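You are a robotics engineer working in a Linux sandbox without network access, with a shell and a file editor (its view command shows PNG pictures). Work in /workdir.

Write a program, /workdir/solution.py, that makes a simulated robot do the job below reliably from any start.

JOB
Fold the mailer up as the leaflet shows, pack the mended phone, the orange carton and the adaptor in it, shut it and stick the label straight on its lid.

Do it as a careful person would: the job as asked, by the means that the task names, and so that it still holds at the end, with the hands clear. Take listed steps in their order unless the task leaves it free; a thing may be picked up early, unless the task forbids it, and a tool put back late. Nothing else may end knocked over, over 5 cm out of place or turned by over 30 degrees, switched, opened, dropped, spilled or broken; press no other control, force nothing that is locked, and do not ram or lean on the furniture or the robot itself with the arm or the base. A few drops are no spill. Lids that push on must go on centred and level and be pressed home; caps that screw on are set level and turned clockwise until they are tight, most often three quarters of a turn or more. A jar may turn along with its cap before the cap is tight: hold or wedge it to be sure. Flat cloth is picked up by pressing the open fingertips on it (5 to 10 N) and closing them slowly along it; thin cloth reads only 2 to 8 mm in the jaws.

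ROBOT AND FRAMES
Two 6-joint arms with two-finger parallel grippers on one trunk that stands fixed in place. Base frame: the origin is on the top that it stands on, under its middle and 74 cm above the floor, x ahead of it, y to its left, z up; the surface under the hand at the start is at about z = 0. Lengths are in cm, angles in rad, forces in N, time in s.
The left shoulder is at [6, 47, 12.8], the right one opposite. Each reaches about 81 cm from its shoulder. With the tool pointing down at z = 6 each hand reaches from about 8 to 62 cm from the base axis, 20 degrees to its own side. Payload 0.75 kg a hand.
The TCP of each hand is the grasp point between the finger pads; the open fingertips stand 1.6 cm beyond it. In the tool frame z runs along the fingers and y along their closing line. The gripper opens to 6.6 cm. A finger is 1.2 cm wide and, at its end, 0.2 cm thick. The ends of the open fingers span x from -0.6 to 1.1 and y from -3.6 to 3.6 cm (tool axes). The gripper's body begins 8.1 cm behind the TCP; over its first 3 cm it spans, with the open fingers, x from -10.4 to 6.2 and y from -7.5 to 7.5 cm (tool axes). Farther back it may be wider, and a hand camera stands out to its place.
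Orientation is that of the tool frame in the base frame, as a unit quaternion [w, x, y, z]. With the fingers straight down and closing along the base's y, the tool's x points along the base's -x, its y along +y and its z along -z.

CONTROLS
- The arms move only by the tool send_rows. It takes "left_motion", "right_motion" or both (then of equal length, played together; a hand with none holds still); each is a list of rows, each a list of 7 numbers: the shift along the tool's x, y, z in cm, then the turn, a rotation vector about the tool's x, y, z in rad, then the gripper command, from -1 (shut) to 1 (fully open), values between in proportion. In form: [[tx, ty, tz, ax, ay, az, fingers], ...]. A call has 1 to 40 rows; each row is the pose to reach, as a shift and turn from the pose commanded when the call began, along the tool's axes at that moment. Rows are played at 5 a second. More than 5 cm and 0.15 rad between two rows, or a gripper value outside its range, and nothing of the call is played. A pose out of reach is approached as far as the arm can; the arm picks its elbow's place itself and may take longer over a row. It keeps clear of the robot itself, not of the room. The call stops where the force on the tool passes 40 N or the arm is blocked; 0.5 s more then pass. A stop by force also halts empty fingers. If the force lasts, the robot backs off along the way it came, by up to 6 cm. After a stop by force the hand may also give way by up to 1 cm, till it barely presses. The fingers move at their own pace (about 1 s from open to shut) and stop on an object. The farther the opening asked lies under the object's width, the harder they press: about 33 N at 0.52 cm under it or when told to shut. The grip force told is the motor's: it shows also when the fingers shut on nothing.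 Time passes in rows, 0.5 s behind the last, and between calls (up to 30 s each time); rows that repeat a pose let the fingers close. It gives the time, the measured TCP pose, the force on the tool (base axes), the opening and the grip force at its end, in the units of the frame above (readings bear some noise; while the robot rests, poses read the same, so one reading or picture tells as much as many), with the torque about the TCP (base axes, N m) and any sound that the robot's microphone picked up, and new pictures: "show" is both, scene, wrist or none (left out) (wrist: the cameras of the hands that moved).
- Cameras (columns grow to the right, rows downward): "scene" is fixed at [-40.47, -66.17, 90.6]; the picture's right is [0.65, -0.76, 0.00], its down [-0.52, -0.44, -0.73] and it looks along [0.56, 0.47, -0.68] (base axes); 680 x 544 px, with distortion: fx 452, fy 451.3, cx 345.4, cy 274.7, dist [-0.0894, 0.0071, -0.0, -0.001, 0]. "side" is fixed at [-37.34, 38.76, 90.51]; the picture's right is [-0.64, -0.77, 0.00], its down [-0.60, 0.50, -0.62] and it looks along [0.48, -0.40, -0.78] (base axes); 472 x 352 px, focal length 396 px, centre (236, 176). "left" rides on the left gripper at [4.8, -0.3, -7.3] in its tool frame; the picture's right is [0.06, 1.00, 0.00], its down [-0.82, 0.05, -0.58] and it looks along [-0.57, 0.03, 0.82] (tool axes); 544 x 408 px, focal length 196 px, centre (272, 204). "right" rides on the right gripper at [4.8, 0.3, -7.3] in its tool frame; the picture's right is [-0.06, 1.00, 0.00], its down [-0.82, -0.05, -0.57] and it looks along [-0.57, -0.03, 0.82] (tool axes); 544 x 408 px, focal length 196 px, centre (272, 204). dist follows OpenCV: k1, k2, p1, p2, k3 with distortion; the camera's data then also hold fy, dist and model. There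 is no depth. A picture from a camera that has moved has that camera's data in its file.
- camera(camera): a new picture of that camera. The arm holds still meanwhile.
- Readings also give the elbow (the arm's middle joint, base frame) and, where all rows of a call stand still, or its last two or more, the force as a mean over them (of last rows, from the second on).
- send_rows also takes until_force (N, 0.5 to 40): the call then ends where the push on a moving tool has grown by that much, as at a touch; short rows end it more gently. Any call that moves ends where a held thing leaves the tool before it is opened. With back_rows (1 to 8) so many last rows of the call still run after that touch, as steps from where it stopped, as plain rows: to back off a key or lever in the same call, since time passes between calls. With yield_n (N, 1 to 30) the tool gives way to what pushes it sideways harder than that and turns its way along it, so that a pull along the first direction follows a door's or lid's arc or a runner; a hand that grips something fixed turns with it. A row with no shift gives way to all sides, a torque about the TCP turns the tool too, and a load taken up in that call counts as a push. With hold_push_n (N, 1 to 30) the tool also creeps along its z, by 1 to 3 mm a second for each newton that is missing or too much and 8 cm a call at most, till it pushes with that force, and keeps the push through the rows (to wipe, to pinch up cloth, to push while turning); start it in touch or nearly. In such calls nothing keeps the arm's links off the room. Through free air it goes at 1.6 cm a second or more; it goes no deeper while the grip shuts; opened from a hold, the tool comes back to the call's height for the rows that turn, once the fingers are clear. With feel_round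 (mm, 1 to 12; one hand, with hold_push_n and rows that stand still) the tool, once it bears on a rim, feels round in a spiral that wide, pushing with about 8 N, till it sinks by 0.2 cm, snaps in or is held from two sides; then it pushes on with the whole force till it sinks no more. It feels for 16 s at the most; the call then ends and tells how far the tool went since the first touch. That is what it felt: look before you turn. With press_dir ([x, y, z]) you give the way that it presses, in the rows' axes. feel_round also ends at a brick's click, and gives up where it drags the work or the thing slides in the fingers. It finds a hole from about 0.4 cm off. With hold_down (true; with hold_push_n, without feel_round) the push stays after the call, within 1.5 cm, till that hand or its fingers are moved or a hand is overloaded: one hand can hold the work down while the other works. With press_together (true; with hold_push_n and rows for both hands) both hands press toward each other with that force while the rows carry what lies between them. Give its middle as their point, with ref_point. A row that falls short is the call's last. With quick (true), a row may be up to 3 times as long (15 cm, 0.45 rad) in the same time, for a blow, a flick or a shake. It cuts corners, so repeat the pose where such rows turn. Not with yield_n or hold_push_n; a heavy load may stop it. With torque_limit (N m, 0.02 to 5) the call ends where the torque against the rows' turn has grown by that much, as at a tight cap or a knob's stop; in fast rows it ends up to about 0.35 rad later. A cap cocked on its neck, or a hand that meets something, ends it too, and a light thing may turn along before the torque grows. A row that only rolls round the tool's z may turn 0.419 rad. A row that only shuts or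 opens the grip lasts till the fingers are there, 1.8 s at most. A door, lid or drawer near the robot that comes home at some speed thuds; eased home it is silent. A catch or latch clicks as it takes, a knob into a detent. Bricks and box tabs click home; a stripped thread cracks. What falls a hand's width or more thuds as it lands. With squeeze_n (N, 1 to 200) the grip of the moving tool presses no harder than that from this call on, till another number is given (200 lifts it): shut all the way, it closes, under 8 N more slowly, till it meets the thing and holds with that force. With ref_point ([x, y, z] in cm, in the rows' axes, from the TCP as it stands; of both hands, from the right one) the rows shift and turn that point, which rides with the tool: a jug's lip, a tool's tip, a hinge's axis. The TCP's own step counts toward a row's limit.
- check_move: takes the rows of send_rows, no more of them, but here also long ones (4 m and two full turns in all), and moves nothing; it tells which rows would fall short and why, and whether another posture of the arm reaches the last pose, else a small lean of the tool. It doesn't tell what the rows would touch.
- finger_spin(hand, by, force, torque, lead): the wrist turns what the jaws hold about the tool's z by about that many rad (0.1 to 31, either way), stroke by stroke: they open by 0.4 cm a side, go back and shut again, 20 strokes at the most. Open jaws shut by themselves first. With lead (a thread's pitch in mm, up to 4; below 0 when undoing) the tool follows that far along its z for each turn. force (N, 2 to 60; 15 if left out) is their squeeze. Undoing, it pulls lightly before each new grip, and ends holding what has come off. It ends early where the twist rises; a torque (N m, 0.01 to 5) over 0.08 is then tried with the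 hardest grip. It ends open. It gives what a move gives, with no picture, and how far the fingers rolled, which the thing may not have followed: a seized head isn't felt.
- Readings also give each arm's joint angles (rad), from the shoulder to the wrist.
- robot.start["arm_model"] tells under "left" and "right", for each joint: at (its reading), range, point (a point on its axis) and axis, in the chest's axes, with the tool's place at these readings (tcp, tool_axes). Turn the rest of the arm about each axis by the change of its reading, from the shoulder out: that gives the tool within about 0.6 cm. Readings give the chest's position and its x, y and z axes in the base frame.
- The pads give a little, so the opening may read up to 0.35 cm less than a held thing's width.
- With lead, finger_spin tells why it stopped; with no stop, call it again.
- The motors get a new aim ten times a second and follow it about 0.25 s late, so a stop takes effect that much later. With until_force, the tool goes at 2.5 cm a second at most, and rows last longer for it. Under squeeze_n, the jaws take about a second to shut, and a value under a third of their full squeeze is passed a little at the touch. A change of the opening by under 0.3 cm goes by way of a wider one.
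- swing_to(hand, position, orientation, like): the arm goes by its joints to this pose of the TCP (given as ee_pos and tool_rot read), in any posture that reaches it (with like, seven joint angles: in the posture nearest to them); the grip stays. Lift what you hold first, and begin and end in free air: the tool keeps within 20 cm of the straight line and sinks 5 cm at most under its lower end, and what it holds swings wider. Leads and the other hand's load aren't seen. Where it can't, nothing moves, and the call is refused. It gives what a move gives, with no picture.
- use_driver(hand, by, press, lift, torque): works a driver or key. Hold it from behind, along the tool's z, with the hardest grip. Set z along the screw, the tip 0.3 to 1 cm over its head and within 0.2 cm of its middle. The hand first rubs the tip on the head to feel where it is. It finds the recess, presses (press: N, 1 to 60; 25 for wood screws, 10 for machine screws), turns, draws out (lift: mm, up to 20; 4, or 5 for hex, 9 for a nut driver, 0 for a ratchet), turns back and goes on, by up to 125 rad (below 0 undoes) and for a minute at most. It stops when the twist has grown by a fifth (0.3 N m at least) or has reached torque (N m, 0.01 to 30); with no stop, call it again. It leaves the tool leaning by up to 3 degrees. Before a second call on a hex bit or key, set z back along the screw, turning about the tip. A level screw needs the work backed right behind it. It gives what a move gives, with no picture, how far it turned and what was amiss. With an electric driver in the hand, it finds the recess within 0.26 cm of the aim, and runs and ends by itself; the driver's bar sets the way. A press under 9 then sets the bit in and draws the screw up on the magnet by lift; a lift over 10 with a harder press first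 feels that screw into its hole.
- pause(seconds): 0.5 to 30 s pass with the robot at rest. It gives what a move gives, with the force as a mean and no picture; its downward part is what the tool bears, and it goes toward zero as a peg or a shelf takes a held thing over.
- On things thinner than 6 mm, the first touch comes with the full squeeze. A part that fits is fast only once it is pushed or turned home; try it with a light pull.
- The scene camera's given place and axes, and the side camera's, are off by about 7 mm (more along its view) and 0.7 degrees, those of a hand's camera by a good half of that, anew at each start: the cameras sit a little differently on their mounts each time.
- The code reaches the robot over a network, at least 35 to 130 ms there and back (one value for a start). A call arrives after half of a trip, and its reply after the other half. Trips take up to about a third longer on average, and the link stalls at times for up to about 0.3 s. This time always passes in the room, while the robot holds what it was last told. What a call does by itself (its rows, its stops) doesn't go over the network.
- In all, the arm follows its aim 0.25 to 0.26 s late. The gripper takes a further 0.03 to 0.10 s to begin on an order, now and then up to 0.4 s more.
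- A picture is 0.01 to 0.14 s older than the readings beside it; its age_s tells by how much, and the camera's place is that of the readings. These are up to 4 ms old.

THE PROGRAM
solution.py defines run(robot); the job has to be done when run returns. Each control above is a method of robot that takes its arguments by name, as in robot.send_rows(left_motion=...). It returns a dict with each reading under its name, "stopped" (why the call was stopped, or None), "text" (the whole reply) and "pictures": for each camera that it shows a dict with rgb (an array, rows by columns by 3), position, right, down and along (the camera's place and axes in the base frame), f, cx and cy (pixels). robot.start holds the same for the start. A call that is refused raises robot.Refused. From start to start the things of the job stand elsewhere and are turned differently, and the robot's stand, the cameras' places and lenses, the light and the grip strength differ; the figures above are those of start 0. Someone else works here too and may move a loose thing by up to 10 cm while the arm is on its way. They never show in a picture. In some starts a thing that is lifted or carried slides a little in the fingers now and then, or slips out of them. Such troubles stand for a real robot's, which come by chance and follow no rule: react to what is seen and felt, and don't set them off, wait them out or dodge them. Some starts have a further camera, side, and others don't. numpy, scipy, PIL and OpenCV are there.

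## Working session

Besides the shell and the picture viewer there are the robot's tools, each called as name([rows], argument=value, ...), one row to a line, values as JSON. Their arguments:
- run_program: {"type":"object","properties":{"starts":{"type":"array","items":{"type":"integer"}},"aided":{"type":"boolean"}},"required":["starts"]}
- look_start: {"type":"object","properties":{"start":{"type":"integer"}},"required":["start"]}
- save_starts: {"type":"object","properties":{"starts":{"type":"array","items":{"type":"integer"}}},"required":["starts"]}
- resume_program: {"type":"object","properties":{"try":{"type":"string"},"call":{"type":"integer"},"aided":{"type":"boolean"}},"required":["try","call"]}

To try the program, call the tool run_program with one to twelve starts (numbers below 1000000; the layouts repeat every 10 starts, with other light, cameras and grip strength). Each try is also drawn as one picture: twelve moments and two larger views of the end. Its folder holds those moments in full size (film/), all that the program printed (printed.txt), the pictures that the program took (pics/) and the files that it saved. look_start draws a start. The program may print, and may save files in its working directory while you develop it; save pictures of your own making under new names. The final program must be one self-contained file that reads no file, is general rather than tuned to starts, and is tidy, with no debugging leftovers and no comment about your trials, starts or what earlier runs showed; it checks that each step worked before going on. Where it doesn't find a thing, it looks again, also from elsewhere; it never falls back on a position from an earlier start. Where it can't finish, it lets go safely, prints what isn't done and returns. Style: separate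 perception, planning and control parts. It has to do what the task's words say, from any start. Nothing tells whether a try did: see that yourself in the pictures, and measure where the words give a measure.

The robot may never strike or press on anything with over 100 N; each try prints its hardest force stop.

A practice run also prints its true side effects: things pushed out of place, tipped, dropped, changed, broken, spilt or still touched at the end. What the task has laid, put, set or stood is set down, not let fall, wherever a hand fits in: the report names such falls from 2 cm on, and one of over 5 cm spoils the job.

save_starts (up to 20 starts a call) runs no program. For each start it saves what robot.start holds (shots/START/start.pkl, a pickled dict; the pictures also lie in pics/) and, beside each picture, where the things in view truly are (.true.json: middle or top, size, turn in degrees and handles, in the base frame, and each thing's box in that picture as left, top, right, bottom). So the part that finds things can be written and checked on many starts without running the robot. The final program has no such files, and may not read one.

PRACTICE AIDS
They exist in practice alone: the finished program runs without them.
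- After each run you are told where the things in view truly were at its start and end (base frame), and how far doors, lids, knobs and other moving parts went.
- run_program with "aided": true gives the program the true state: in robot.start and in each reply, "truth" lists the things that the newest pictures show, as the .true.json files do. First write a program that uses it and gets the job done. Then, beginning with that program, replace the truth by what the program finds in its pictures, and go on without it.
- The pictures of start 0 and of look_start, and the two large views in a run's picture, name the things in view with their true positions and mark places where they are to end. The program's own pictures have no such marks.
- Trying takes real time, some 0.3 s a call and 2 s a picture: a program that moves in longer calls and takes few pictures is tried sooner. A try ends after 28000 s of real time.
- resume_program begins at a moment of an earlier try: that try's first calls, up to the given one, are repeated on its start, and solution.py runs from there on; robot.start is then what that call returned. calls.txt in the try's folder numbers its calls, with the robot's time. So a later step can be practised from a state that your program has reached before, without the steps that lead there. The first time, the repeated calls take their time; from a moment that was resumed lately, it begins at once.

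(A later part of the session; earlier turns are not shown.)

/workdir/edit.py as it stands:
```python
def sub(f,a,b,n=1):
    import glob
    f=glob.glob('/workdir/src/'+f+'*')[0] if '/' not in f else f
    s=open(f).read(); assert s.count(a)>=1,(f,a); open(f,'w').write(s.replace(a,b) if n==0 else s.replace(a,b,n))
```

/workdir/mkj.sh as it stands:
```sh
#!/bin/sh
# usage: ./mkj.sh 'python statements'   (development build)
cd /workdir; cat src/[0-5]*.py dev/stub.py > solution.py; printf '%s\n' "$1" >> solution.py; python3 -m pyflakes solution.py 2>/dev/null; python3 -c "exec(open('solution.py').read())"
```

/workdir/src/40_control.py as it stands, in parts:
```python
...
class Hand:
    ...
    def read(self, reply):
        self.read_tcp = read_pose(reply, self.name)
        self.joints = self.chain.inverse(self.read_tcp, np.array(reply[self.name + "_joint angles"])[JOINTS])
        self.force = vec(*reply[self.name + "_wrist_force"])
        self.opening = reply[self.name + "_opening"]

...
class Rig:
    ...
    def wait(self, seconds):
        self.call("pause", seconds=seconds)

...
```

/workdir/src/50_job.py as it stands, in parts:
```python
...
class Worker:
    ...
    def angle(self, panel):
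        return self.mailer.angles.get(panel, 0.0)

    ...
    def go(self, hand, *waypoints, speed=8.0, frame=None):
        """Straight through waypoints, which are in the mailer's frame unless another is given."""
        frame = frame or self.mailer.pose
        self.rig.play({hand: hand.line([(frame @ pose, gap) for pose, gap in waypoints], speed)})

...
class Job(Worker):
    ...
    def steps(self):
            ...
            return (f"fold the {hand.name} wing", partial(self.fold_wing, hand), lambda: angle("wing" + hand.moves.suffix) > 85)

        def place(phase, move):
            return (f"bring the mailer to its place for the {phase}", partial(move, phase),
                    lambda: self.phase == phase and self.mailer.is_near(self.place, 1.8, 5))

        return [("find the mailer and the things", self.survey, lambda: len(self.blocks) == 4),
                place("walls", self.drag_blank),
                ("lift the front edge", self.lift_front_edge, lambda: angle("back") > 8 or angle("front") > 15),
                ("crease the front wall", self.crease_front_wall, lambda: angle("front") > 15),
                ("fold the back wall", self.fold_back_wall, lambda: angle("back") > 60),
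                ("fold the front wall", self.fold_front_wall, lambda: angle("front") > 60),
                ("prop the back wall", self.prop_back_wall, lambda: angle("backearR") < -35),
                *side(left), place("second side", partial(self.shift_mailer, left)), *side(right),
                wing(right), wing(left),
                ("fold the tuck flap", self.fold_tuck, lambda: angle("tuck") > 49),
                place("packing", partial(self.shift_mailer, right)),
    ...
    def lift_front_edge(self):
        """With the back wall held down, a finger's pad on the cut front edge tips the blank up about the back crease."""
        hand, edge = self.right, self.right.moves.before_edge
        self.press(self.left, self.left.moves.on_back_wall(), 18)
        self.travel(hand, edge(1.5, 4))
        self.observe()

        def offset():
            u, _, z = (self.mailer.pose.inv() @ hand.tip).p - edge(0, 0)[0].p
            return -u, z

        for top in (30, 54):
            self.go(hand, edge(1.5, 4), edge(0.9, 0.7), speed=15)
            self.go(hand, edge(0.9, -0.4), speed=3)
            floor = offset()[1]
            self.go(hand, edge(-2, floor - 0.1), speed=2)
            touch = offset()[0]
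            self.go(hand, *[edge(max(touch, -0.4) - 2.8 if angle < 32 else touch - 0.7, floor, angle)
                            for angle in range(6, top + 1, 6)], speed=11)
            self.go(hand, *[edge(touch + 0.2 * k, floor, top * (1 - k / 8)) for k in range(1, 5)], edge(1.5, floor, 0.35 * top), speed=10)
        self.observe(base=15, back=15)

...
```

resume_program(try="113_start124", call=76, aided=true)

```text
start 124: the program ran to its end; ended at 188 s after 47 calls; force stops 0; side effects: send box back is still touched; picture: runs/117_start124/film.png
truly, at the start (base frame, cm): mailer middle [17.5, -6.2, 0.2], turned -90.0 degrees; mended phone middle [5.6, 23.2, 0.8], turned -80.0 degrees; mailer inside top [17.9, -6.2, 0.3], turned -90.0 degrees; orange carton middle [15.2, 32.7, 0.8], turned -48.0 degrees; adaptor middle [33.2, 15.6, 1.1], turned -78.0 degrees; label middle [29.4, -33.5, 7.5], turned -90.0 degrees; mailer lid middle [36.8, -6.2, 0.2], turned to -0.0 degrees (shut 90.0, open 0.0); mailer back wall middle [27.3, -6.2, 0.2], turned to -0.0 degrees (shut 90.0, open 0.0); mailer right lid wing middle [36.8, -18.0, 0.2], turned to 0.0 degrees (shut 90.0, open 0.0); mailer tuck flap middle [46.0, -6.2, 0.2], turned to -0.0 degrees (shut 90.0, open 0.0); mailer right back ear middle [27.1, -18.9, 0.2], turned to 0.0 degrees (shut 90.0, open 0.0); mailer left lid wing middle [36.8, 5.7, 0.2], turned to 0.0 degrees (shut 90.0, open 0.0); mailer left back ear middle [27.1, 6.6, 0.2], turned to 0.0 degrees (shut 90.0, open 0.0); mailer left inner wall middle [17.6, 15.5, 0.2], turned to 0.0 degrees (shut 90.0, open 0.0); mailer left wall top middle [17.6, 11.6, 0.2], turned to 0.0 degrees (shut 90.0, open 0.0); mailer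 left outer wall middle [17.6, 7.7, 0.2], turned to 0.0 degrees (shut 90.0, open 0.0)
truly, at the end (base frame, cm): mailer middle [23.1, -0.7, 1.7], turned -86.0 degrees; mended phone middle [30.1, 34.0, 0.8], turned 61.0 degrees; mailer inside top [23.5, -0.7, 1.7], turned -86.0 degrees; orange carton middle [15.2, 32.7, 0.8], turned -48.0 degrees; adaptor middle [36.9, 39.7, 1.1], turned -104.0 degrees; label middle [29.4, -33.5, 7.5], turned -90.0 degrees; mailer back wall middle [32.6, 0.0, 0.1], turned to 14.3 degrees (shut 90.0, open 0.0); mailer front wall middle [13.8, -1.3, 4.1], turned to 1.0 degrees (shut 90.0, open 0.0); mailer right front ear middle [14.7, -14.0, 4.1], turned to -0.0 degrees (shut 90.0, open 0.0); mailer right back ear middle [33.3, -12.8, 0.2], turned to 0.2 degrees (shut 90.0, open 0.0); mailer lid middle [42.1, 0.6, 0.2], turned to 0.2 degrees (shut 90.0, open 0.0); mailer right lid wing middle [43.0, -11.2, 0.2], turned to 0.3 degrees (shut 90.0, open 0.0); mailer right outer wall middle [24.1, -14.5, 1.8], turned to 2.8 degrees (shut 90.0, open 0.0); mailer left back ear middle [31.6, 12.7, 0.2], turned to 0.0 degrees (shut 90.0, open 0.0); mailer right wall top middle [24.4, -18.4, 2.0], turned to 0.0 degrees (shut 90.0, open 0.0); mailer left lid wing middle [41.3, 12.4, 0.2], turned to 0.0 degrees (shut 90.0, open 0.0)
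truly, parts that move: mailer lid turns from 90 (shut) to 0 (open) degrees: -0 at the start, -0 to 0.2 on the way, 0.2 at the end; mailer back wall turns from 90 (shut) to 0 (open) degrees: -0 at the start, -0 to 53.7 on the way, 14.3 at the end; mailer right lid wing turns from 90 (shut) to 0 (open) degrees: 0 at the start, 0 to 0.3 on the way, 0.3 at the end; mailer tuck flap turns from 90 (shut) to 0 (open) degrees: -0 at the start, -0 to -0 on the way, -0 at the end; mailer right back ear turns from 90 (shut) to 0 (open) degrees: 0 at the start, 0 to 0.2 on the way, 0.2 at the end; mailer left lid wing turns from 90 (shut) to 0 (open) degrees: 0 at the start, 0 to 0 on the way, 0 at the end; mailer left back ear turns from 90 (shut) to 0 (open) degrees: 0 at the start, -0.6 to 0 on the way, 0 at the end; mailer left inner wall turns from 90 (shut) to 0 (open) degrees: 0 at the start, 0 to 0 on the way, 0 at the end
  c85 [22.8 -1. ] 5 t0   [t2] ERR [0.24 0.15] -0.2 
touch off [-0.18 -0.21] tilt 0 back 0.0 front -0.0 | top off [-0.61  3.68] tilt 10 back 9.9 front 5.4 | held off [-0.68  3.95] tilt 10 back 10.4 front 5.8 | off off [1.51 1.24] tilt 0 back 0.2 front 0.0 | 
touch off [-0.19 -0.2 ] tilt 0 back 0.2 front 0.0 | top off [-1.21  5.69] tilt 15 back 15.2 front 8.8 | held off [-1.32  5.94] tilt 16 back 16.1 front 8.8 | off off [1.29 1.98] tilt 0 back 0.4 front 0.2 | 
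touch off [-0.2  -0.19] tilt 0 back 0.4 front 0.2 | top off [-3.53  8.94] tilt 31 back 30.6 front 7.7 | held off [-3.79  9.2 ] tilt 31 back 31.4 front 7.7 | off off [1.31 2.95] tilt 10 back 9.8 front 0.9 | 
touch off [-0.28 -0.21] tilt 2 back 1.6 front -0.3 | top off [-8.65 15.44] tilt 54 back 53.7 front 6.0 | off off [0.47 6.12] tilt 14 back 14.3 front 1.0 |
```

```bash
cd /workdir; python3 - <<'EOF'
exec(open('/workdir/edit.py').read())
sub('50','''        """With the back wall held down, a finger's pad on the cut front edge tips the blank up about the back crease."""''',
'''        """With the back wall held down, a finger's pad on the cut front edge tips the blank up about the back crease.

        Each lift leaves the edge a little higher, which gives the pad a better hold for the next.
        """''')
sub('50','''        for top in (30, 54):
            self.go(hand, edge(1.5, 4), edge(0.9, 0.7), speed=15)''','''        for top in (12, 18, 27, 54):
            self.go(hand, edge(1.5, 3.5), edge(0.9, 0.7), speed=15)''')
sub('50','''                            for angle in range(6, top + 1, 6)], speed=11)
''','''                            for angle in np.linspace(0, top, top // 6 + 1)[1:]], speed=11)
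            self.rig.wait(5 if top < 32 else 0.5)
''')
sub('50','''lambda: angle("back") > 8 or angle("front") > 15),''','''lambda: angle("back") > 8 or angle("front") > 15, 6),''')
EOF
./mkj.sh ""
```

```text
(no output)
```

run_program(starts=[124,127,142,146,141,145,148,140], aided=true)

```text
start 124: the program ran to its end; ended at 646 s after 448 calls; force stops 3, the hardest at 51 N; side effects: none; picture: runs/118_start124/film.png
truly, at the start (base frame, cm): mailer middle [17.5, -6.2, 0.2], turned -90.0 degrees; mended phone middle [5.6, 23.2, 0.8], turned -80.0 degrees; mailer inside top [17.9, -6.2, 0.3], turned -90.0 degrees; orange carton middle [15.2, 32.7, 0.8], turned -48.0 degrees; adaptor middle [33.2, 15.6, 1.1], turned -78.0 degrees; label middle [29.4, -33.5, 7.5], turned -90.0 degrees; mailer lid middle [36.8, -6.2, 0.2], turned to -0.0 degrees (shut 90.0, open 0.0); mailer back wall middle [27.3, -6.2, 0.2], turned to -0.0 degrees (shut 90.0, open 0.0); mailer right lid wing middle [36.8, -18.0, 0.2], turned to 0.0 degrees (shut 90.0, open 0.0); mailer tuck flap middle [46.0, -6.2, 0.2], turned to -0.0 degrees (shut 90.0, open 0.0); mailer right back ear middle [27.1, -18.9, 0.2], turned to 0.0 degrees (shut 90.0, open 0.0); mailer left lid wing middle [36.8, 5.7, 0.2], turned to 0.0 degrees (shut 90.0, open 0.0); mailer left back ear middle [27.1, 6.6, 0.2], turned to 0.0 degrees (shut 90.0, open 0.0); mailer left inner wall middle [17.6, 15.5, 0.2], turned to 0.0 degrees (shut 90.0, open 0.0); mailer left wall top middle [17.6, 11.6, 0.2], turned to 0.0 degrees (shut 90.0, open 0.0); mailer left outer wall middle [17.6, 7.7, 0.2], turned to 0.0 degrees (shut 90.0, open 0.0)
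truly, at the end (base frame, cm): mailer middle [22.0, -1.5, 0.5], turned -81.0 degrees; mended phone middle [30.0, 34.0, 0.8], turned 62.0 degrees; mailer inside top [22.4, -1.4, 0.6], turned -81.0 degrees; orange carton middle [15.2, 32.7, 0.8], turned -48.0 degrees; adaptor middle [36.8, 39.7, 1.1], turned -104.0 degrees; label middle [29.4, -33.6, 7.5], turned -89.0 degrees; mailer left lid wing middle [29.7, 12.1, 12.8], turned to 4.1 degrees (shut 90.0, open 0.0); mailer right lid wing middle [33.4, -11.4, 13.5], turned to 0.1 degrees (shut 90.0, open 0.0); label feeder middle [33.2, -33.5, 3.8], turned -89.0 degrees; mailer left inner wall middle [19.9, 12.6, 8.4], turned to -4.3 degrees (shut 90.0, open 0.0); mailer right inner wall middle [25.2, -22.8, 1.1], turned to -0.1 degrees (shut 90.0, open 0.0); mailer left wall top middle [19.7, 14.1, 4.8], turned to 78.8 degrees (shut 90.0, open 0.0); mailer right wall top middle [24.7, -19.1, 1.0], turned to -0.1 degrees (shut 90.0, open 0.0); mailer right front ear middle [16.9, -15.0, 4.2], turned to -0.3 degrees (shut 90.0, open 0.0); mailer tuck flap middle [34.1, 1.0, 21.9], turned to -0.0 degrees (shut 90.0, open 0.0); mailer right outer wall middle [24.1, -15.2, 0.9], turned to -0.1 degrees (shut 90.0, open 0.0)
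truly, parts that move: mailer lid turns from 90 (shut) to 0 (open) degrees: -0 at the start, -14.2 to 0.3 on the way, -0.4 at the end; mailer back wall turns from 90 (shut) to 0 (open) degrees: -0 at the start, -0 to 137.4 on the way, 74.1 at the end; mailer right lid wing turns from 90 (shut) to 0 (open) degrees: 0 at the start, 0 to 0.2 on the way, 0.1 at the end; mailer tuck flap turns from 90 (shut) to 0 (open) degrees: -0 at the start, -0 to -0 on the way, -0 at the end; mailer right back ear turns from 90 (shut) to 0 (open) degrees: 0 at the start, -101.9 to 0.2 on the way, -54.4 at the end; mailer left lid wing turns from 90 (shut) to 0 (open) degrees: 0 at the start, 0 to 7.4 on the way, 4.1 at the end; mailer left back ear turns from 90 (shut) to 0 (open) degrees: 0 at the start, -5.1 to 166.3 on the way, 92.2 at the end; mailer left inner wall turns from 90 (shut) to 0 (open) degrees: 0 at the start, -42.7 to 95.6 on the way, -4.3 at the end
roll the left side over: not yet as it should be.
roll the left side over: a move ended early: stopped in row 8 (left hand): the force on the tool passed its limit at 51 N (the readings are from after the stop); the commanded pose is now the measured one.
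roll the left side over: a move ended early: stopped in row 7 (left hand): the force on the tool passed its limit at 40 N (the readings are from after the stop); the commanded pose is now the measured one.
roll the left side over: a move ended early: stopped in row 8 (left hand): the force on the tool passed its limit at 40 N (the readings are from after the stop); the commanded pose is now the measured one.
GIVEN UP 4 tries did not do it
mended phone [12.9 33.9  0.8] 53 0 [0.0, 1.6]; orange carton [-1.9 34.8  0.8] -57 0 [0.0, 1.6]; adaptor [20.5 38.5  1.1] 67 0 [0.0, 2.1]; label [  2.2 -32.9   7.5] 82 0 [7.4, 7.6];

start 127: the program ran to its end; ended at 852 s after 619 calls; force stops 0; side effects: none; picture: runs/118_start127/film.png
truly, at the start (base frame, cm): mailer middle [16.4, -10.8, 0.2], turned -92.0 degrees; mended phone middle [5.5, 20.3, 0.8], turned -87.0 degrees; mailer inside top [16.8, -10.8, 0.3], turned -92.0 degrees; orange carton middle [19.4, 35.7, 0.8], turned -118.0 degrees; adaptor middle [18.6, 23.0, 1.1], turned -79.0 degrees; label middle [24.1, -40.2, 9.0], turned -82.0 degrees; mailer lid middle [35.6, -11.3, 0.2], turned to 0.0 degrees (shut 90.0, open 0.0); mailer back wall middle [26.1, -11.1, 0.2], turned to 0.0 degrees (shut 90.0, open 0.0); mailer right lid wing middle [35.3, -23.2, 0.2], turned to 0.0 degrees (shut 90.0, open 0.0); mailer tuck flap middle [44.8, -11.6, 0.2], turned to 0.0 degrees (shut 90.0, open 0.0); mailer left lid wing middle [36.0, 0.5, 0.2], turned to 0.0 degrees (shut 90.0, open 0.0); mailer right back ear middle [25.6, -23.8, 0.2], turned to 0.0 degrees (shut 90.0, open 0.0); mailer left back ear middle [26.3, 1.7, 0.2], turned to 0.0 degrees (shut 90.0, open 0.0); mailer left inner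 wall middle [17.0, 10.8, 0.2], turned to 0.0 degrees (shut 90.0, open 0.0); mailer left wall top middle [16.9, 7.0, 0.2], turned to 0.0 degrees (shut 90.0, open 0.0); mailer left outer wall middle [16.7, 3.1, 0.2], turned to 0.0 degrees (shut 90.0, open 0.0)
truly, at the end (base frame, cm): label middle [27.9, 2.7, 7.2], turned -91.0 degrees; label feeder middle [27.4, -39.9, 3.8], turned -82.0 degrees; mailer left wall top middle [28.1, 12.5, 7.3], turned to 83.2 degrees (shut 90.0, open 0.0); mailer left outer wall middle [28.1, 12.9, 3.7], turned to 89.7 degrees (shut 90.0, open 0.0); mailer left lid wing middle [28.2, 11.5, 4.4], turned to 94.8 degrees (shut 90.0, open 0.0); mailer left inner wall middle [28.1, 12.2, 3.8], turned to 96.2 degrees (shut 90.0, open 0.0); mailer right wall top middle [27.8, -7.5, 7.3], turned to 84.7 degrees (shut 90.0, open 0.0); mailer right outer wall middle [27.8, -7.8, 3.7], turned to 89.6 degrees (shut 90.0, open 0.0); mailer right front ear middle [24.0, -7.4, 3.8], turned to 89.9 degrees (shut 90.0, open 0.0); mailer right lid wing middle [27.9, -6.7, 4.4], turned to 90.4 degrees (shut 90.0, open 0.0); mailer right inner wall middle [27.8, -7.1, 3.8], turned to 94.7 degrees (shut 90.0, open 0.0); mailer lid middle [28.0, 2.5, 7.0], turned to 91.1 degrees (shut 90.0, open 0.0); leaflet middle [50.2, -46.8, 13.3], turned -89.0 degrees; mailer tuck flap middle [22.0, 2.6, 3.6], turned to 88.4 degrees (shut 90.0, open 0.0); mailer front wall middle [21.4, 2.6, 3.7], turned to 83.9 degrees (shut 90.0, open 0.0); mailer back wall middle [34.0, 2.4, 3.7], turned to 91.1 degrees (shut 90.0, open 0.0)
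truly, parts that move: mailer lid turns from 90 (shut) to 0 (open) degrees: 0 at the start, -14.2 to 91.2 on the way, 91.1 at the end; mailer back wall turns from 90 (shut) to 0 (open) degrees: 0 at the start, 0 to 137.9 on the way, 91.1 at the end; mailer right lid wing turns from 90 (shut) to 0 (open) degrees: 0 at the start, 0 to 172 on the way, 90.4 at the end; mailer tuck flap turns from 90 (shut) to 0 (open) degrees: 0 at the start, -0.2 to 107.2 on the way, 88.4 at the end; mailer left lid wing turns from 90 (shut) to 0 (open) degrees: 0 at the start, 0 to 172 on the way, 94.8 at the end; mailer right back ear turns from 90 (shut) to 0 (open) degrees: 0 at the start, -102.1 to 166.6 on the way, 89.7 at the end; mailer left back ear turns from 90 (shut) to 0 (open) degrees: 0 at the start, -5.9 to 165.9 on the way, 89.5 at the end; mailer left inner wall turns from 90 (shut) to 0 (open) degrees: 0 at the start, 0 to 109.7 on the way, 96.2 at the end
bring the mailer to its place for the walls: a move ended early: stopped in row 3 (left hand): the held thing left the tool; the commanded pose is now the measured one.
pack the carton: the carton is not in the fingers, which closed to 0.0 cm.
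END call 613
mended phone [3.9 1.1 1.1] 0 0 [0.3, 1.9]; orange carton [-1.8  3.8  1.1] -1 0 [0.3, 1.9]; adaptor [-1.2 -5.6  1.4] 0 0 [0.3, 2.4]; label [0.2 0.2 7.2] -90 2 [7.0, 7.4];

start 142: the program ran to its end; ended at 782 s after 560 calls; force stops 0; side effects: none; picture: runs/118_start142/film.png
truly, at the start (base frame, cm): mailer middle [19.9, -4.8, 0.2], turned -102.0 degrees; mended phone middle [6.2, 21.9, 0.8], turned -108.0 degrees; mailer inside top [20.3, -4.9, 0.3], turned -102.0 degrees; orange carton middle [6.2, 33.3, 0.8], turned -110.0 degrees; adaptor middle [27.7, 23.9, 1.1], turned -108.0 degrees; label middle [24.0, -46.6, 7.5], turned -78.0 degrees; mailer left inner wall middle [24.6, 16.3, 0.2], turned to 0.0 degrees (shut 90.0, open 0.0); mailer lid middle [38.7, -8.9, 0.2], turned to -0.0 degrees (shut 90.0, open 0.0); mailer back wall middle [29.4, -6.9, 0.2], turned to -0.0 degrees (shut 90.0, open 0.0); mailer left back ear middle [32.0, 5.6, 0.2], turned to 0.0 degrees (shut 90.0, open 0.0); mailer right lid wing middle [36.2, -20.5, 0.2], turned to 0.0 degrees (shut 90.0, open 0.0); mailer left wall top middle [23.7, 12.5, 0.2], turned to 0.0 degrees (shut 90.0, open 0.0); mailer right back ear middle [26.6, -19.3, 0.2], turned to 0.0 degrees (shut 90.0, open 0.0); mailer left lid wing middle [41.3, 2.6, 0.2], turned to 0.0 degrees (shut 90.0, open 0.0); mailer left outer wall middle [22.9, 8.7, 0.2], turned to 0.0 degrees (shut 90.0, open 0.0); mailer tuck flap middle [47.7, -10.9, 0.2], turned to -0.0 degrees (shut 90.0, open 0.0)
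truly, at the end (base frame, cm): mailer middle [27.9, 2.3, 0.2], turned -90.0 degrees; label middle [28.0, 2.3, 7.2], turned -90.0 degrees; mailer left wall top middle [27.8, 12.4, 7.3], turned to 81.2 degrees (shut 90.0, open 0.0); label feeder middle [27.7, -45.8, 3.8], turned -78.0 degrees; mailer left outer wall middle [27.8, 12.7, 3.7], turned to 89.7 degrees (shut 90.0, open 0.0); mailer left front ear middle [24.0, 12.3, 3.9], turned to 89.9 degrees (shut 90.0, open 0.0); mailer left inner wall middle [27.8, 12.0, 3.9], turned to 98.2 degrees (shut 90.0, open 0.0); mailer left lid wing middle [27.9, 11.3, 4.4], turned to 95.5 degrees (shut 90.0, open 0.0); mailer right wall top middle [28.0, -7.7, 7.3], turned to 80.1 degrees (shut 90.0, open 0.0); mailer right outer wall middle [28.0, -8.0, 3.7], turned to 89.7 degrees (shut 90.0, open 0.0); mailer right front ear middle [24.2, -7.7, 3.9], turned to 89.8 degrees (shut 90.0, open 0.0); mailer right inner wall middle [28.0, -7.3, 3.9], turned to 99.2 degrees (shut 90.0, open 0.0); mailer lid middle [27.9, 2.3, 7.0], turned to 91.1 degrees (shut 90.0, open 0.0); leaflet middle [49.4, -51.1, 13.3], turned -83.0 degrees; mailer tuck flap middle [22.0, 2.3, 3.6], turned to 88.4 degrees (shut 90.0, open 0.0); mailer front wall middle [21.3, 2.3, 3.7], turned to 83.6 degrees (shut 90.0, open 0.0)
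truly, parts that move: mailer left inner wall turns from 90 (shut) to 0 (open) degrees: 0 at the start, 0 to 109.5 on the way, 98.2 at the end; mailer lid turns from 90 (shut) to 0 (open) degrees: -0 at the start, -12.4 to 91.2 on the way, 91.1 at the end; mailer back wall turns from 90 (shut) to 0 (open) degrees: -0 at the start, -0 to 138.3 on the way, 91.1 at the end; mailer left back ear turns from 90 (shut) to 0 (open) degrees: 0 at the start, -6.8 to 165 on the way, 89.7 at the end; mailer right lid wing turns from 90 (shut) to 0 (open) degrees: 0 at the start, 0 to 172 on the way, 90.7 at the end; mailer left wall top turns from 90 (shut) to 0 (open) degrees: 0 at the start, -0.1 to 92.1 on the way, 81.2 at the end; mailer right back ear turns from 90 (shut) to 0 (open) degrees: 0 at the start, -101.2 to 166.6 on the way, 89.7 at the end; mailer left lid wing turns from 90 (shut) to 0 (open) degrees: 0 at the start, 0 to 172 on the way, 95.5 at the end
END call 554
mended phone [3.8 1.  1.1] 0 0 [0.3, 1.9]; orange carton [-1.7  3.7  1.1] 0 0 [0.3, 1.9]; adaptor [-1.1 -5.4  1.4] 0 0 [0.3, 2.4]; label [ 0.3 -0.2  7.2] 90 2 [7.0, 7.4];

start 146: the program ran to its end; ended at 859 s after 619 calls; force stops 0; side effects: none; picture: runs/118_start146/film.png
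truly, at the start (base frame, cm): mailer middle [20.8, -0.5, 0.2], turned -53.0 degrees; mended phone middle [2.7, 24.6, 0.8], turned -94.0 degrees; mailer inside top [21.1, -0.3, 0.3], turned -53.0 degrees; orange carton middle [20.5, 35.6, 0.8], turned -48.0 degrees; adaptor middle [17.8, 23.4, 1.1], turned -104.0 degrees; label middle [27.7, -48.2, 7.5], turned -124.0 degrees; mailer right back ear middle [36.1, -5.0, 0.2], turned to 0.0 degrees (shut 90.0, open 0.0); mailer right outer wall middle [29.1, -11.7, 0.2], turned to 0.0 degrees (shut 90.0, open 0.0); mailer back wall middle [28.6, 5.3, 0.2], turned to -0.0 degrees (shut 90.0, open 0.0); mailer right wall top middle [31.4, -14.8, 0.2], turned to 0.0 degrees (shut 90.0, open 0.0); mailer right front ear middle [20.7, -16.5, 0.2], turned to -0.0 degrees (shut 90.0, open 0.0); mailer right inner wall middle [33.7, -17.9, 0.2], turned to 0.0 degrees (shut 90.0, open 0.0); mailer front wall middle [13.0, -6.3, 0.2], turned to 0.0 degrees (shut 90.0, open 0.0); mailer right lid wing middle [43.3, 1.5, 0.2], turned to 0.0 degrees (shut 90.0, open 0.0); mailer lid middle [36.2, 11.0, 0.2], turned to -0.0 degrees (shut 90.0, open 0.0); mailer left lid wing middle [29.2, 20.5, 0.2], turned to 0.0 degrees (shut 90.0, open 0.0)
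truly, at the end (base frame, cm): mailer middle [27.2, 2.5, 0.2], turned -89.0 degrees; label middle [27.5, 2.6, 7.2], turned -90.0 degrees; mailer left wall top middle [27.0, 12.5, 7.3], turned to 80.7 degrees (shut 90.0, open 0.0); mailer left outer wall middle [27.0, 12.8, 3.7], turned to 89.7 degrees (shut 90.0, open 0.0); mailer left front ear middle [23.2, 12.4, 3.9], turned to 89.5 degrees (shut 90.0, open 0.0); mailer left inner wall middle [27.0, 12.1, 3.9], turned to 98.7 degrees (shut 90.0, open 0.0); mailer left lid wing middle [27.1, 11.4, 4.4], turned to 95.3 degrees (shut 90.0, open 0.0); mailer right wall top middle [27.4, -7.6, 7.3], turned to 82.7 degrees (shut 90.0, open 0.0); label feeder middle [30.9, -50.3, 3.8], turned -124.0 degrees; mailer right outer wall middle [27.4, -7.9, 3.7], turned to 89.7 degrees (shut 90.0, open 0.0); mailer right front ear middle [23.7, -7.6, 3.9], turned to 89.9 degrees (shut 90.0, open 0.0); mailer right inner wall middle [27.4, -7.2, 3.8], turned to 96.6 degrees (shut 90.0, open 0.0); mailer lid middle [27.2, 2.5, 7.0], turned to 91.1 degrees (shut 90.0, open 0.0); leaflet middle [51.3, -46.6, 13.3], turned -87.0 degrees; mailer tuck flap middle [21.3, 2.3, 3.6], turned to 88.4 degrees (shut 90.0, open 0.0); mailer front wall middle [20.7, 2.3, 3.7], turned to 83.8 degrees (shut 90.0, open 0.0)
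truly, parts that move: mailer right back ear turns from 90 (shut) to 0 (open) degrees: 0 at the start, -101 to 167.2 on the way, 89.8 at the end; mailer right outer wall turns from 90 (shut) to 0 (open) degrees: 0 at the start, 0 to 90.5 on the way, 89.7 at the end; mailer back wall turns from 90 (shut) to 0 (open) degrees: -0 at the start, -0 to 137.8 on the way, 91.1 at the end; mailer right wall top turns from 90 (shut) to 0 (open) degrees: 0 at the start, -0.1 to 88.3 on the way, 82.7 at the end; mailer right front ear turns from 90 (shut) to 0 (open) degrees: -0 at the start, -6.4 to 167 on the way, 89.9 at the end; mailer right inner wall turns from 90 (shut) to 0 (open) degrees: 0 at the start, -0.1 to 110.2 on the way, 96.6 at the end; mailer front wall turns from 90 (shut) to 0 (open) degrees: 0 at the start, -0.8 to 141.3 on the way, 83.8 at the end; mailer right lid wing turns from 90 (shut) to 0 (open) degrees: 0 at the start, 0 to 172 on the way, 91.7 at the end
bring the mailer to its place for the walls: a move ended early: stopped in row 2 (left hand): the held thing left the tool; the commanded pose is now the measured one.
END call 613
mended phone [3.2 1.  1.1] 0 0 [0.3, 1.9]; orange carton [-2.3  4.2  1.1] 0 0 [0.3, 1.9]; adaptor [-2.  -5.4  1.4] 1 0 [0.3, 2.4]; label [-0.1  0.   7.2] 89 2 [7.0, 7.4];

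start 141: the program ran to its end; ended at 807 s after 562 calls; force stops 0; side effects: none; picture: runs/118_start141/film.png
truly, at the start (base frame, cm): mailer middle [22.3, -12.7, 0.2], turned -68.0 degrees; mended phone middle [5.1, 24.5, 0.8], turned -90.0 degrees; mailer inside top [22.7, -12.5, 0.3], turned -68.0 degrees; orange carton middle [21.1, 25.7, 0.8], turned -109.0 degrees; adaptor middle [26.9, 18.1, 1.1], turned -100.0 degrees; label middle [26.1, -48.7, 7.5], turned -98.0 degrees; mailer left lid wing middle [35.7, 5.6, 0.2], turned to 0.0 degrees (shut 90.0, open 0.0); mailer left back ear middle [26.4, 2.8, 0.2], turned to 0.0 degrees (shut 90.0, open 0.0); mailer lid middle [40.1, -5.4, 0.2], turned to -0.0 degrees (shut 90.0, open 0.0); mailer left wall top middle [15.6, 3.8, 0.2], turned to 0.0 degrees (shut 90.0, open 0.0); mailer left inner wall middle [14.2, 7.4, 0.2], turned to 0.0 degrees (shut 90.0, open 0.0); mailer left outer wall middle [17.1, 0.2, 0.2], turned to 0.0 degrees (shut 90.0, open 0.0); mailer tuck flap middle [48.6, -2.0, 0.2], turned to -0.0 degrees (shut 90.0, open 0.0); mailer back wall middle [31.3, -9.0, 0.2], turned to -0.0 degrees (shut 90.0, open 0.0); mailer right outer wall middle [27.5, -25.5, 0.2], turned to 0.0 degrees (shut 90.0, open 0.0); mailer right back ear middle [35.9, -20.9, 0.2], turned to 0.0 degrees (shut 90.0, open 0.0)
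truly, at the end (base frame, cm): mailer middle [27.8, 2.2, 0.2], turned -90.0 degrees; label middle [27.9, 2.3, 7.2], turned -90.0 degrees; mailer left wall top middle [27.9, 12.3, 7.3], turned to 83.2 degrees (shut 90.0, open 0.0); mailer left outer wall middle [27.9, 12.6, 3.7], turned to 89.7 degrees (shut 90.0, open 0.0); mailer left front ear middle [24.1, 12.3, 3.8], turned to 89.8 degrees (shut 90.0, open 0.0); mailer left lid wing middle [28.0, 11.3, 4.4], turned to 94.0 degrees (shut 90.0, open 0.0); mailer left inner wall middle [27.9, 11.9, 3.8], turned to 96.2 degrees (shut 90.0, open 0.0); mailer right wall top middle [27.8, -7.8, 7.3], turned to 84.5 degrees (shut 90.0, open 0.0); label feeder middle [29.9, -49.2, 3.8], turned -98.0 degrees; mailer right outer wall middle [27.8, -8.1, 3.7], turned to 89.6 degrees (shut 90.0, open 0.0); mailer right front ear middle [24.1, -7.7, 3.8], turned to 89.9 degrees (shut 90.0, open 0.0); mailer right inner wall middle [27.8, -7.4, 3.8], turned to 94.9 degrees (shut 90.0, open 0.0); mailer lid middle [27.9, 2.2, 7.0], turned to 91.1 degrees (shut 90.0, open 0.0); mailer tuck flap middle [21.9, 2.3, 3.6], turned to 88.4 degrees (shut 90.0, open 0.0); mailer front wall middle [21.3, 2.3, 3.7], turned to 83.9 degrees (shut 90.0, open 0.0); mailer back wall middle [33.9, 2.2, 3.7], turned to 91.1 degrees (shut 90.0, open 0.0)
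truly, parts that move: mailer left lid wing turns from 90 (shut) to 0 (open) degrees: 0 at the start, 0 to 172 on the way, 94 at the end; mailer left back ear turns from 90 (shut) to 0 (open) degrees: 0 at the start, -7.6 to 165.5 on the way, 89.5 at the end; mailer lid turns from 90 (shut) to 0 (open) degrees: -0 at the start, -12.5 to 91.2 on the way, 91.1 at the end; mailer left wall top turns from 90 (shut) to 0 (open) degrees: 0 at the start, -0.1 to 90.9 on the way, 83.2 at the end; mailer left inner wall turns from 90 (shut) to 0 (open) degrees: 0 at the start, -0.1 to 109.6 on the way, 96.2 at the end; mailer left outer wall turns from 90 (shut) to 0 (open) degrees: 0 at the start, -1.4 to 90.4 on the way, 89.7 at the end; mailer tuck flap turns from 90 (shut) to 0 (open) degrees: -0 at the start, -0 to 107.6 on the way, 88.4 at the end; mailer back wall turns from 90 (shut) to 0 (open) degrees: -0 at the start, -0 to 138.7 on the way, 91.1 at the end
END call 556
mended phone [3.8 0.9 1.1] 0 0 [0.3, 1.9]; orange carton [-1.9  3.7  1.1] -1 0 [0.3, 1.9]; adaptor [-1.6 -5.3  1.4] 0 0 [0.3, 2.4]; label [ 0.2 -0.1  7.2] -90 2 [7.0, 7.4];

start 145: the program ran to its end; ended at 811 s after 584 calls; force stops 0; side effects: none; picture: runs/118_start145/film.png
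truly, at the start (base frame, cm): mailer middle [16.9, -6.4, 0.2], turned -104.0 degrees; mended phone middle [6.3, 23.5, 0.8], turned -69.0 degrees; mailer inside top [17.2, -6.5, 0.3], turned -104.0 degrees; orange carton middle [23.7, 32.3, 0.8], turned -108.0 degrees; adaptor middle [29.1, 22.3, 1.1], turned -113.0 degrees; label middle [26.9, -36.3, 7.5], turned -99.0 degrees; mailer lid middle [35.5, -11.1, 0.2], turned to -0.0 degrees (shut 90.0, open 0.0); mailer left lid wing middle [38.4, 0.5, 0.2], turned to 0.0 degrees (shut 90.0, open 0.0); mailer back wall middle [26.3, -8.8, 0.2], turned to -0.0 degrees (shut 90.0, open 0.0); mailer left back ear middle [29.2, 3.6, 0.2], turned to 0.0 degrees (shut 90.0, open 0.0); mailer tuck flap middle [44.4, -13.3, 0.2], turned to -0.0 degrees (shut 90.0, open 0.0); mailer left inner wall middle [22.0, 14.5, 0.2], turned to 0.0 degrees (shut 90.0, open 0.0); mailer right lid wing middle [32.7, -22.6, 0.2], turned to 0.0 degrees (shut 90.0, open 0.0); mailer right back ear middle [23.1, -21.1, 0.2], turned to 0.0 degrees (shut 90.0, open 0.0); mailer left wall top middle [21.1, 10.8, 0.2], turned to 0.0 degrees (shut 90.0, open 0.0); mailer left outer wall middle [20.2, 7.0, 0.2], turned to 0.0 degrees (shut 90.0, open 0.0)
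truly, at the end (base frame, cm): mailer middle [28.0, 2.2, 0.2], turned -91.0 degrees; label middle [28.3, 2.3, 7.2], turned -91.0 degrees; label feeder middle [30.7, -36.9, 3.8], turned -98.0 degrees; mailer left wall top middle [28.1, 12.2, 7.3], turned to 80.8 degrees (shut 90.0, open 0.0); mailer left outer wall middle [28.1, 12.5, 3.7], turned to 89.7 degrees (shut 90.0, open 0.0); mailer left front ear middle [24.4, 12.3, 3.9], turned to 89.5 degrees (shut 90.0, open 0.0); mailer left lid wing middle [28.2, 11.2, 4.4], turned to 95.1 degrees (shut 90.0, open 0.0); mailer left inner wall middle [28.1, 11.8, 3.9], turned to 98.5 degrees (shut 90.0, open 0.0); mailer right wall top middle [27.9, -7.8, 7.3], turned to 82.0 degrees (shut 90.0, open 0.0); mailer right outer wall middle [27.9, -8.2, 3.7], turned to 89.7 degrees (shut 90.0, open 0.0); mailer right front ear middle [24.1, -7.8, 3.9], turned to 89.8 degrees (shut 90.0, open 0.0); mailer right inner wall middle [27.9, -7.4, 3.9], turned to 97.4 degrees (shut 90.0, open 0.0); mailer lid middle [28.0, 2.2, 7.0], turned to 91.1 degrees (shut 90.0, open 0.0); leaflet middle [50.6, -46.7, 13.3], turned -93.0 degrees; mailer tuck flap middle [22.1, 2.3, 3.6], turned to 88.4 degrees (shut 90.0, open 0.0); mailer front wall middle [21.5, 2.3, 3.7], turned to 83.7 degrees (shut 90.0, open 0.0)
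truly, parts that move: mailer lid turns from 90 (shut) to 0 (open) degrees: -0 at the start, -14.1 to 91.2 on the way, 91.1 at the end; mailer left lid wing turns from 90 (shut) to 0 (open) degrees: 0 at the start, 0 to 172 on the way, 95.1 at the end; mailer back wall turns from 90 (shut) to 0 (open) degrees: -0 at the start, -0 to 137.9 on the way, 91.1 at the end; mailer left back ear turns from 90 (shut) to 0 (open) degrees: 0 at the start, -6 to 166.7 on the way, 89.5 at the end; mailer tuck flap turns from 90 (shut) to 0 (open) degrees: -0 at the start, -0 to 107.5 on the way, 88.4 at the end; mailer left inner wall turns from 90 (shut) to 0 (open) degrees: 0 at the start, 0 to 110.5 on the way, 98.5 at the end; mailer right lid wing turns from 90 (shut) to 0 (open) degrees: 0 at the start, 0 to 172 on the way, 89.4 at the end; mailer right back ear turns from 90 (shut) to 0 (open) degrees: 0 at the start, -100.8 to 166.3 on the way, 89.8 at the end
pack the phone: a move ended early: stopped in row 8 (left hand): the held thing left the tool; the commanded pose is now the measured one.
END call 578
mended phone [3.7 1.1 1.1] -1 0 [0.3, 1.9]; orange carton [-1.9  3.8  1.1] -1 0 [0.3, 1.9]; adaptor [-1.6 -5.   1.4] 0 0 [0.3, 2.4]; label [ 0.4 -0.   7.2] 89 2 [7.0, 7.4];

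start 148: the program ran to its end; ended at 791 s after 549 calls; force stops 0; side effects: none; picture: runs/118_start148/film.png
truly, at the start (base frame, cm): mailer middle [17.7, -13.5, 0.2], turned -56.0 degrees; mended phone middle [4.7, 22.7, 0.8], turned -65.0 degrees; mailer inside top [18.0, -13.2, 0.3], turned -56.0 degrees; orange carton middle [19.8, 30.6, 0.8], turned -80.0 degrees; adaptor middle [25.9, 20.4, 1.1], turned -87.0 degrees; label middle [23.8, -50.4, 7.5], turned -77.0 degrees; mailer right back ear middle [32.8, -18.7, 0.2], turned to 0.0 degrees (shut 90.0, open 0.0); mailer right outer wall middle [25.5, -25.0, 0.2], turned to 0.0 degrees (shut 90.0, open 0.0); mailer back wall middle [25.7, -8.0, 0.2], turned to -0.0 degrees (shut 90.0, open 0.0); mailer right lid wing middle [40.3, -12.5, 0.2], turned to 0.0 degrees (shut 90.0, open 0.0); mailer right wall top middle [27.7, -28.2, 0.2], turned to 0.0 degrees (shut 90.0, open 0.0); mailer left lid wing middle [27.0, 7.2, 0.2], turned to 0.0 degrees (shut 90.0, open 0.0); mailer lid middle [33.6, -2.7, 0.2], turned to -0.0 degrees (shut 90.0, open 0.0); mailer right inner wall middle [29.8, -31.4, 0.2], turned to 0.0 degrees (shut 90.0, open 0.0); mailer tuck flap middle [41.2, 2.5, 0.2], turned to -0.0 degrees (shut 90.0, open 0.0); mailer right front ear middle [16.9, -29.4, 0.2], turned to -0.0 degrees (shut 90.0, open 0.0)
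truly, at the end (base frame, cm): mailer middle [27.9, 2.4, 0.2], turned -90.0 degrees; label middle [28.0, 2.6, 7.2], turned -89.0 degrees; mailer left wall top middle [27.8, 12.4, 7.3], turned to 82.4 degrees (shut 90.0, open 0.0); mailer left outer wall middle [27.8, 12.8, 3.7], turned to 89.7 degrees (shut 90.0, open 0.0); mailer left front ear middle [24.1, 12.4, 3.8], turned to 89.5 degrees (shut 90.0, open 0.0); mailer left lid wing middle [27.9, 11.4, 4.4], turned to 95.4 degrees (shut 90.0, open 0.0); mailer left inner wall middle [27.8, 12.0, 3.8], turned to 96.9 degrees (shut 90.0, open 0.0); mailer right wall top middle [27.9, -7.6, 7.3], turned to 81.6 degrees (shut 90.0, open 0.0); label feeder middle [27.5, -49.5, 3.8], turned -77.0 degrees; mailer right outer wall middle [27.9, -7.9, 3.7], turned to 89.7 degrees (shut 90.0, open 0.0); mailer right front ear middle [24.2, -7.6, 3.8], turned to 89.5 degrees (shut 90.0, open 0.0); mailer right inner wall middle [27.9, -7.2, 3.9], turned to 97.8 degrees (shut 90.0, open 0.0); mailer lid middle [27.9, 2.4, 7.0], turned to 91.1 degrees (shut 90.0, open 0.0); leaflet middle [50.2, -48.7, 13.3], turned -87.0 degrees; mailer tuck flap middle [22.0, 2.4, 3.6], turned to 88.4 degrees (shut 90.0, open 0.0); mailer front wall middle [21.4, 2.4, 3.7], turned to 83.8 degrees (shut 90.0, open 0.0)
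truly, parts that move: mailer right back ear turns from 90 (shut) to 0 (open) degrees: 0 at the start, -101.1 to 169.2 on the way, 89.6 at the end; mailer right outer wall turns from 90 (shut) to 0 (open) degrees: 0 at the start, -0.8 to 90.6 on the way, 89.7 at the end; mailer back wall turns from 90 (shut) to 0 (open) degrees: -0 at the start, -0 to 138.3 on the way, 91.1 at the end; mailer right lid wing turns from 90 (shut) to 0 (open) degrees: 0 at the start, 0 to 172 on the way, 90.4 at the end; mailer right wall top turns from 90 (shut) to 0 (open) degrees: 0 at the start, -1.8 to 88 on the way, 81.6 at the end; mailer left lid wing turns from 90 (shut) to 0 (open) degrees: 0 at the start, 0 to 172 on the way, 95.4 at the end; mailer lid turns from 90 (shut) to 0 (open) degrees: -0 at the start, -13 to 91.2 on the way, 91.1 at the end; mailer right inner wall turns from 90 (shut) to 0 (open) degrees: 0 at the start, -1.4 to 109.7 on the way, 97.8 at the end
END call 543
mended phone [4.  0.9 1.1] -1 0 [0.3, 1.9]; orange carton [-1.5  3.6  1.1] -1 0 [0.3, 1.9]; adaptor [-1.3 -5.2  1.4] -1 0 [0.3, 2.4]; label [ 0.5 -0.   7.2] -90 2 [7.0, 7.4];

start 140: the program ran to its end; ended at 770 s after 554 calls; force stops 0; side effects: none; picture: runs/118_start140/film.png
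truly, at the start (base frame, cm): mailer middle [14.5, -9.0, 0.2], turned -95.0 degrees; mended phone middle [5.2, 25.9, 0.8], turned -93.0 degrees; mailer inside top [14.9, -9.0, 0.3], turned -95.0 degrees; orange carton middle [20.1, 32.6, 0.8], turned -87.0 degrees; adaptor middle [17.3, 22.6, 1.1], turned -102.0 degrees; label middle [29.2, -42.6, 7.5], turned -127.0 degrees; mailer lid middle [33.7, -10.6, 0.2], turned to -0.0 degrees (shut 90.0, open 0.0); mailer back wall middle [24.2, -9.8, 0.2], turned to -0.0 degrees (shut 90.0, open 0.0); mailer tuck flap middle [42.8, -11.3, 0.2], turned to -0.0 degrees (shut 90.0, open 0.0); mailer right lid wing middle [32.7, -22.4, 0.2], turned to 0.0 degrees (shut 90.0, open 0.0); mailer left lid wing middle [34.7, 1.3, 0.2], turned to 0.0 degrees (shut 90.0, open 0.0); mailer right back ear middle [23.0, -22.5, 0.2], turned to 0.0 degrees (shut 90.0, open 0.0); mailer left back ear middle [25.1, 3.0, 0.2], turned to 0.0 degrees (shut 90.0, open 0.0); mailer left inner wall middle [16.3, 12.6, 0.2], turned to 0.0 degrees (shut 90.0, open 0.0); mailer left wall top middle [15.9, 8.8, 0.2], turned to 0.0 degrees (shut 90.0, open 0.0); mailer right outer wall middle [13.3, -22.8, 0.2], turned to 0.0 degrees (shut 90.0, open 0.0)
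truly, at the end (base frame, cm): mailer middle [28.0, 2.8, 0.2], turned -89.0 degrees; label middle [28.2, 3.0, 7.2], turned -89.0 degrees; mailer left wall top middle [27.7, 12.8, 7.3], turned to 82.2 degrees (shut 90.0, open 0.0); label feeder middle [32.2, -44.9, 3.8], turned -127.0 degrees; mailer left outer wall middle [27.7, 13.2, 3.7], turned to 89.7 degrees (shut 90.0, open 0.0); mailer left lid wing middle [27.9, 11.8, 4.4], turned to 95.0 degrees (shut 90.0, open 0.0); mailer left inner wall middle [27.7, 12.5, 3.8], turned to 97.1 degrees (shut 90.0, open 0.0); mailer right wall top middle [28.3, -7.2, 7.3], turned to 82.1 degrees (shut 90.0, open 0.0); mailer right outer wall middle [28.3, -7.5, 3.7], turned to 89.7 degrees (shut 90.0, open 0.0); mailer right front ear middle [24.5, -7.3, 3.9], turned to 89.9 degrees (shut 90.0, open 0.0); mailer right inner wall middle [28.3, -6.8, 3.8], turned to 97.3 degrees (shut 90.0, open 0.0); mailer lid middle [28.0, 2.8, 7.0], turned to 91.1 degrees (shut 90.0, open 0.0); mailer tuck flap middle [22.1, 2.7, 3.6], turned to 88.4 degrees (shut 90.0, open 0.0); mailer front wall middle [21.5, 2.7, 3.7], turned to 83.7 degrees (shut 90.0, open 0.0); mailer back wall middle [34.1, 3.0, 3.7], turned to 91.1 degrees (shut 90.0, open 0.0); leaflet middle [52.4, -51.0, 13.3], turned -90.0 degrees
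truly, parts that move: mailer lid turns from 90 (shut) to 0 (open) degrees: -0 at the start, -13.5 to 91.2 on the way, 91.1 at the end; mailer back wall turns from 90 (shut) to 0 (open) degrees: -0 at the start, -0 to 137.5 on the way, 91.1 at the end; mailer tuck flap turns from 90 (shut) to 0 (open) degrees: -0 at the start, -0 to 108.6 on the way, 88.4 at the end; mailer right lid wing turns from 90 (shut) to 0 (open) degrees: 0 at the start, 0 to 172 on the way, 93.2 at the end; mailer left lid wing turns from 90 (shut) to 0 (open) degrees: 0 at the start, 0 to 172 on the way, 95 at the end; mailer right back ear turns from 90 (shut) to 0 (open) degrees: 0 at the start, -101.7 to 166.3 on the way, 89.6 at the end; mailer left back ear turns from 90 (shut) to 0 (open) degrees: 0 at the start, -5.3 to 166.3 on the way, 89.6 at the end; mailer left inner wall turns from 90 (shut) to 0 (open) degrees: 0 at the start, -0.1 to 109.8 on the way, 97.1 at the end
END call 548
mended phone [3.7 1.  1.1] 1 0 [0.3, 1.9]; orange carton [-1.8  3.7  1.1] 1 0 [0.3, 1.9]; adaptor [-1.4 -5.2  1.4] 0 0 [0.3, 2.4]; label [0.4 0.3 7.2] -90 2 [7.0, 7.4];
```

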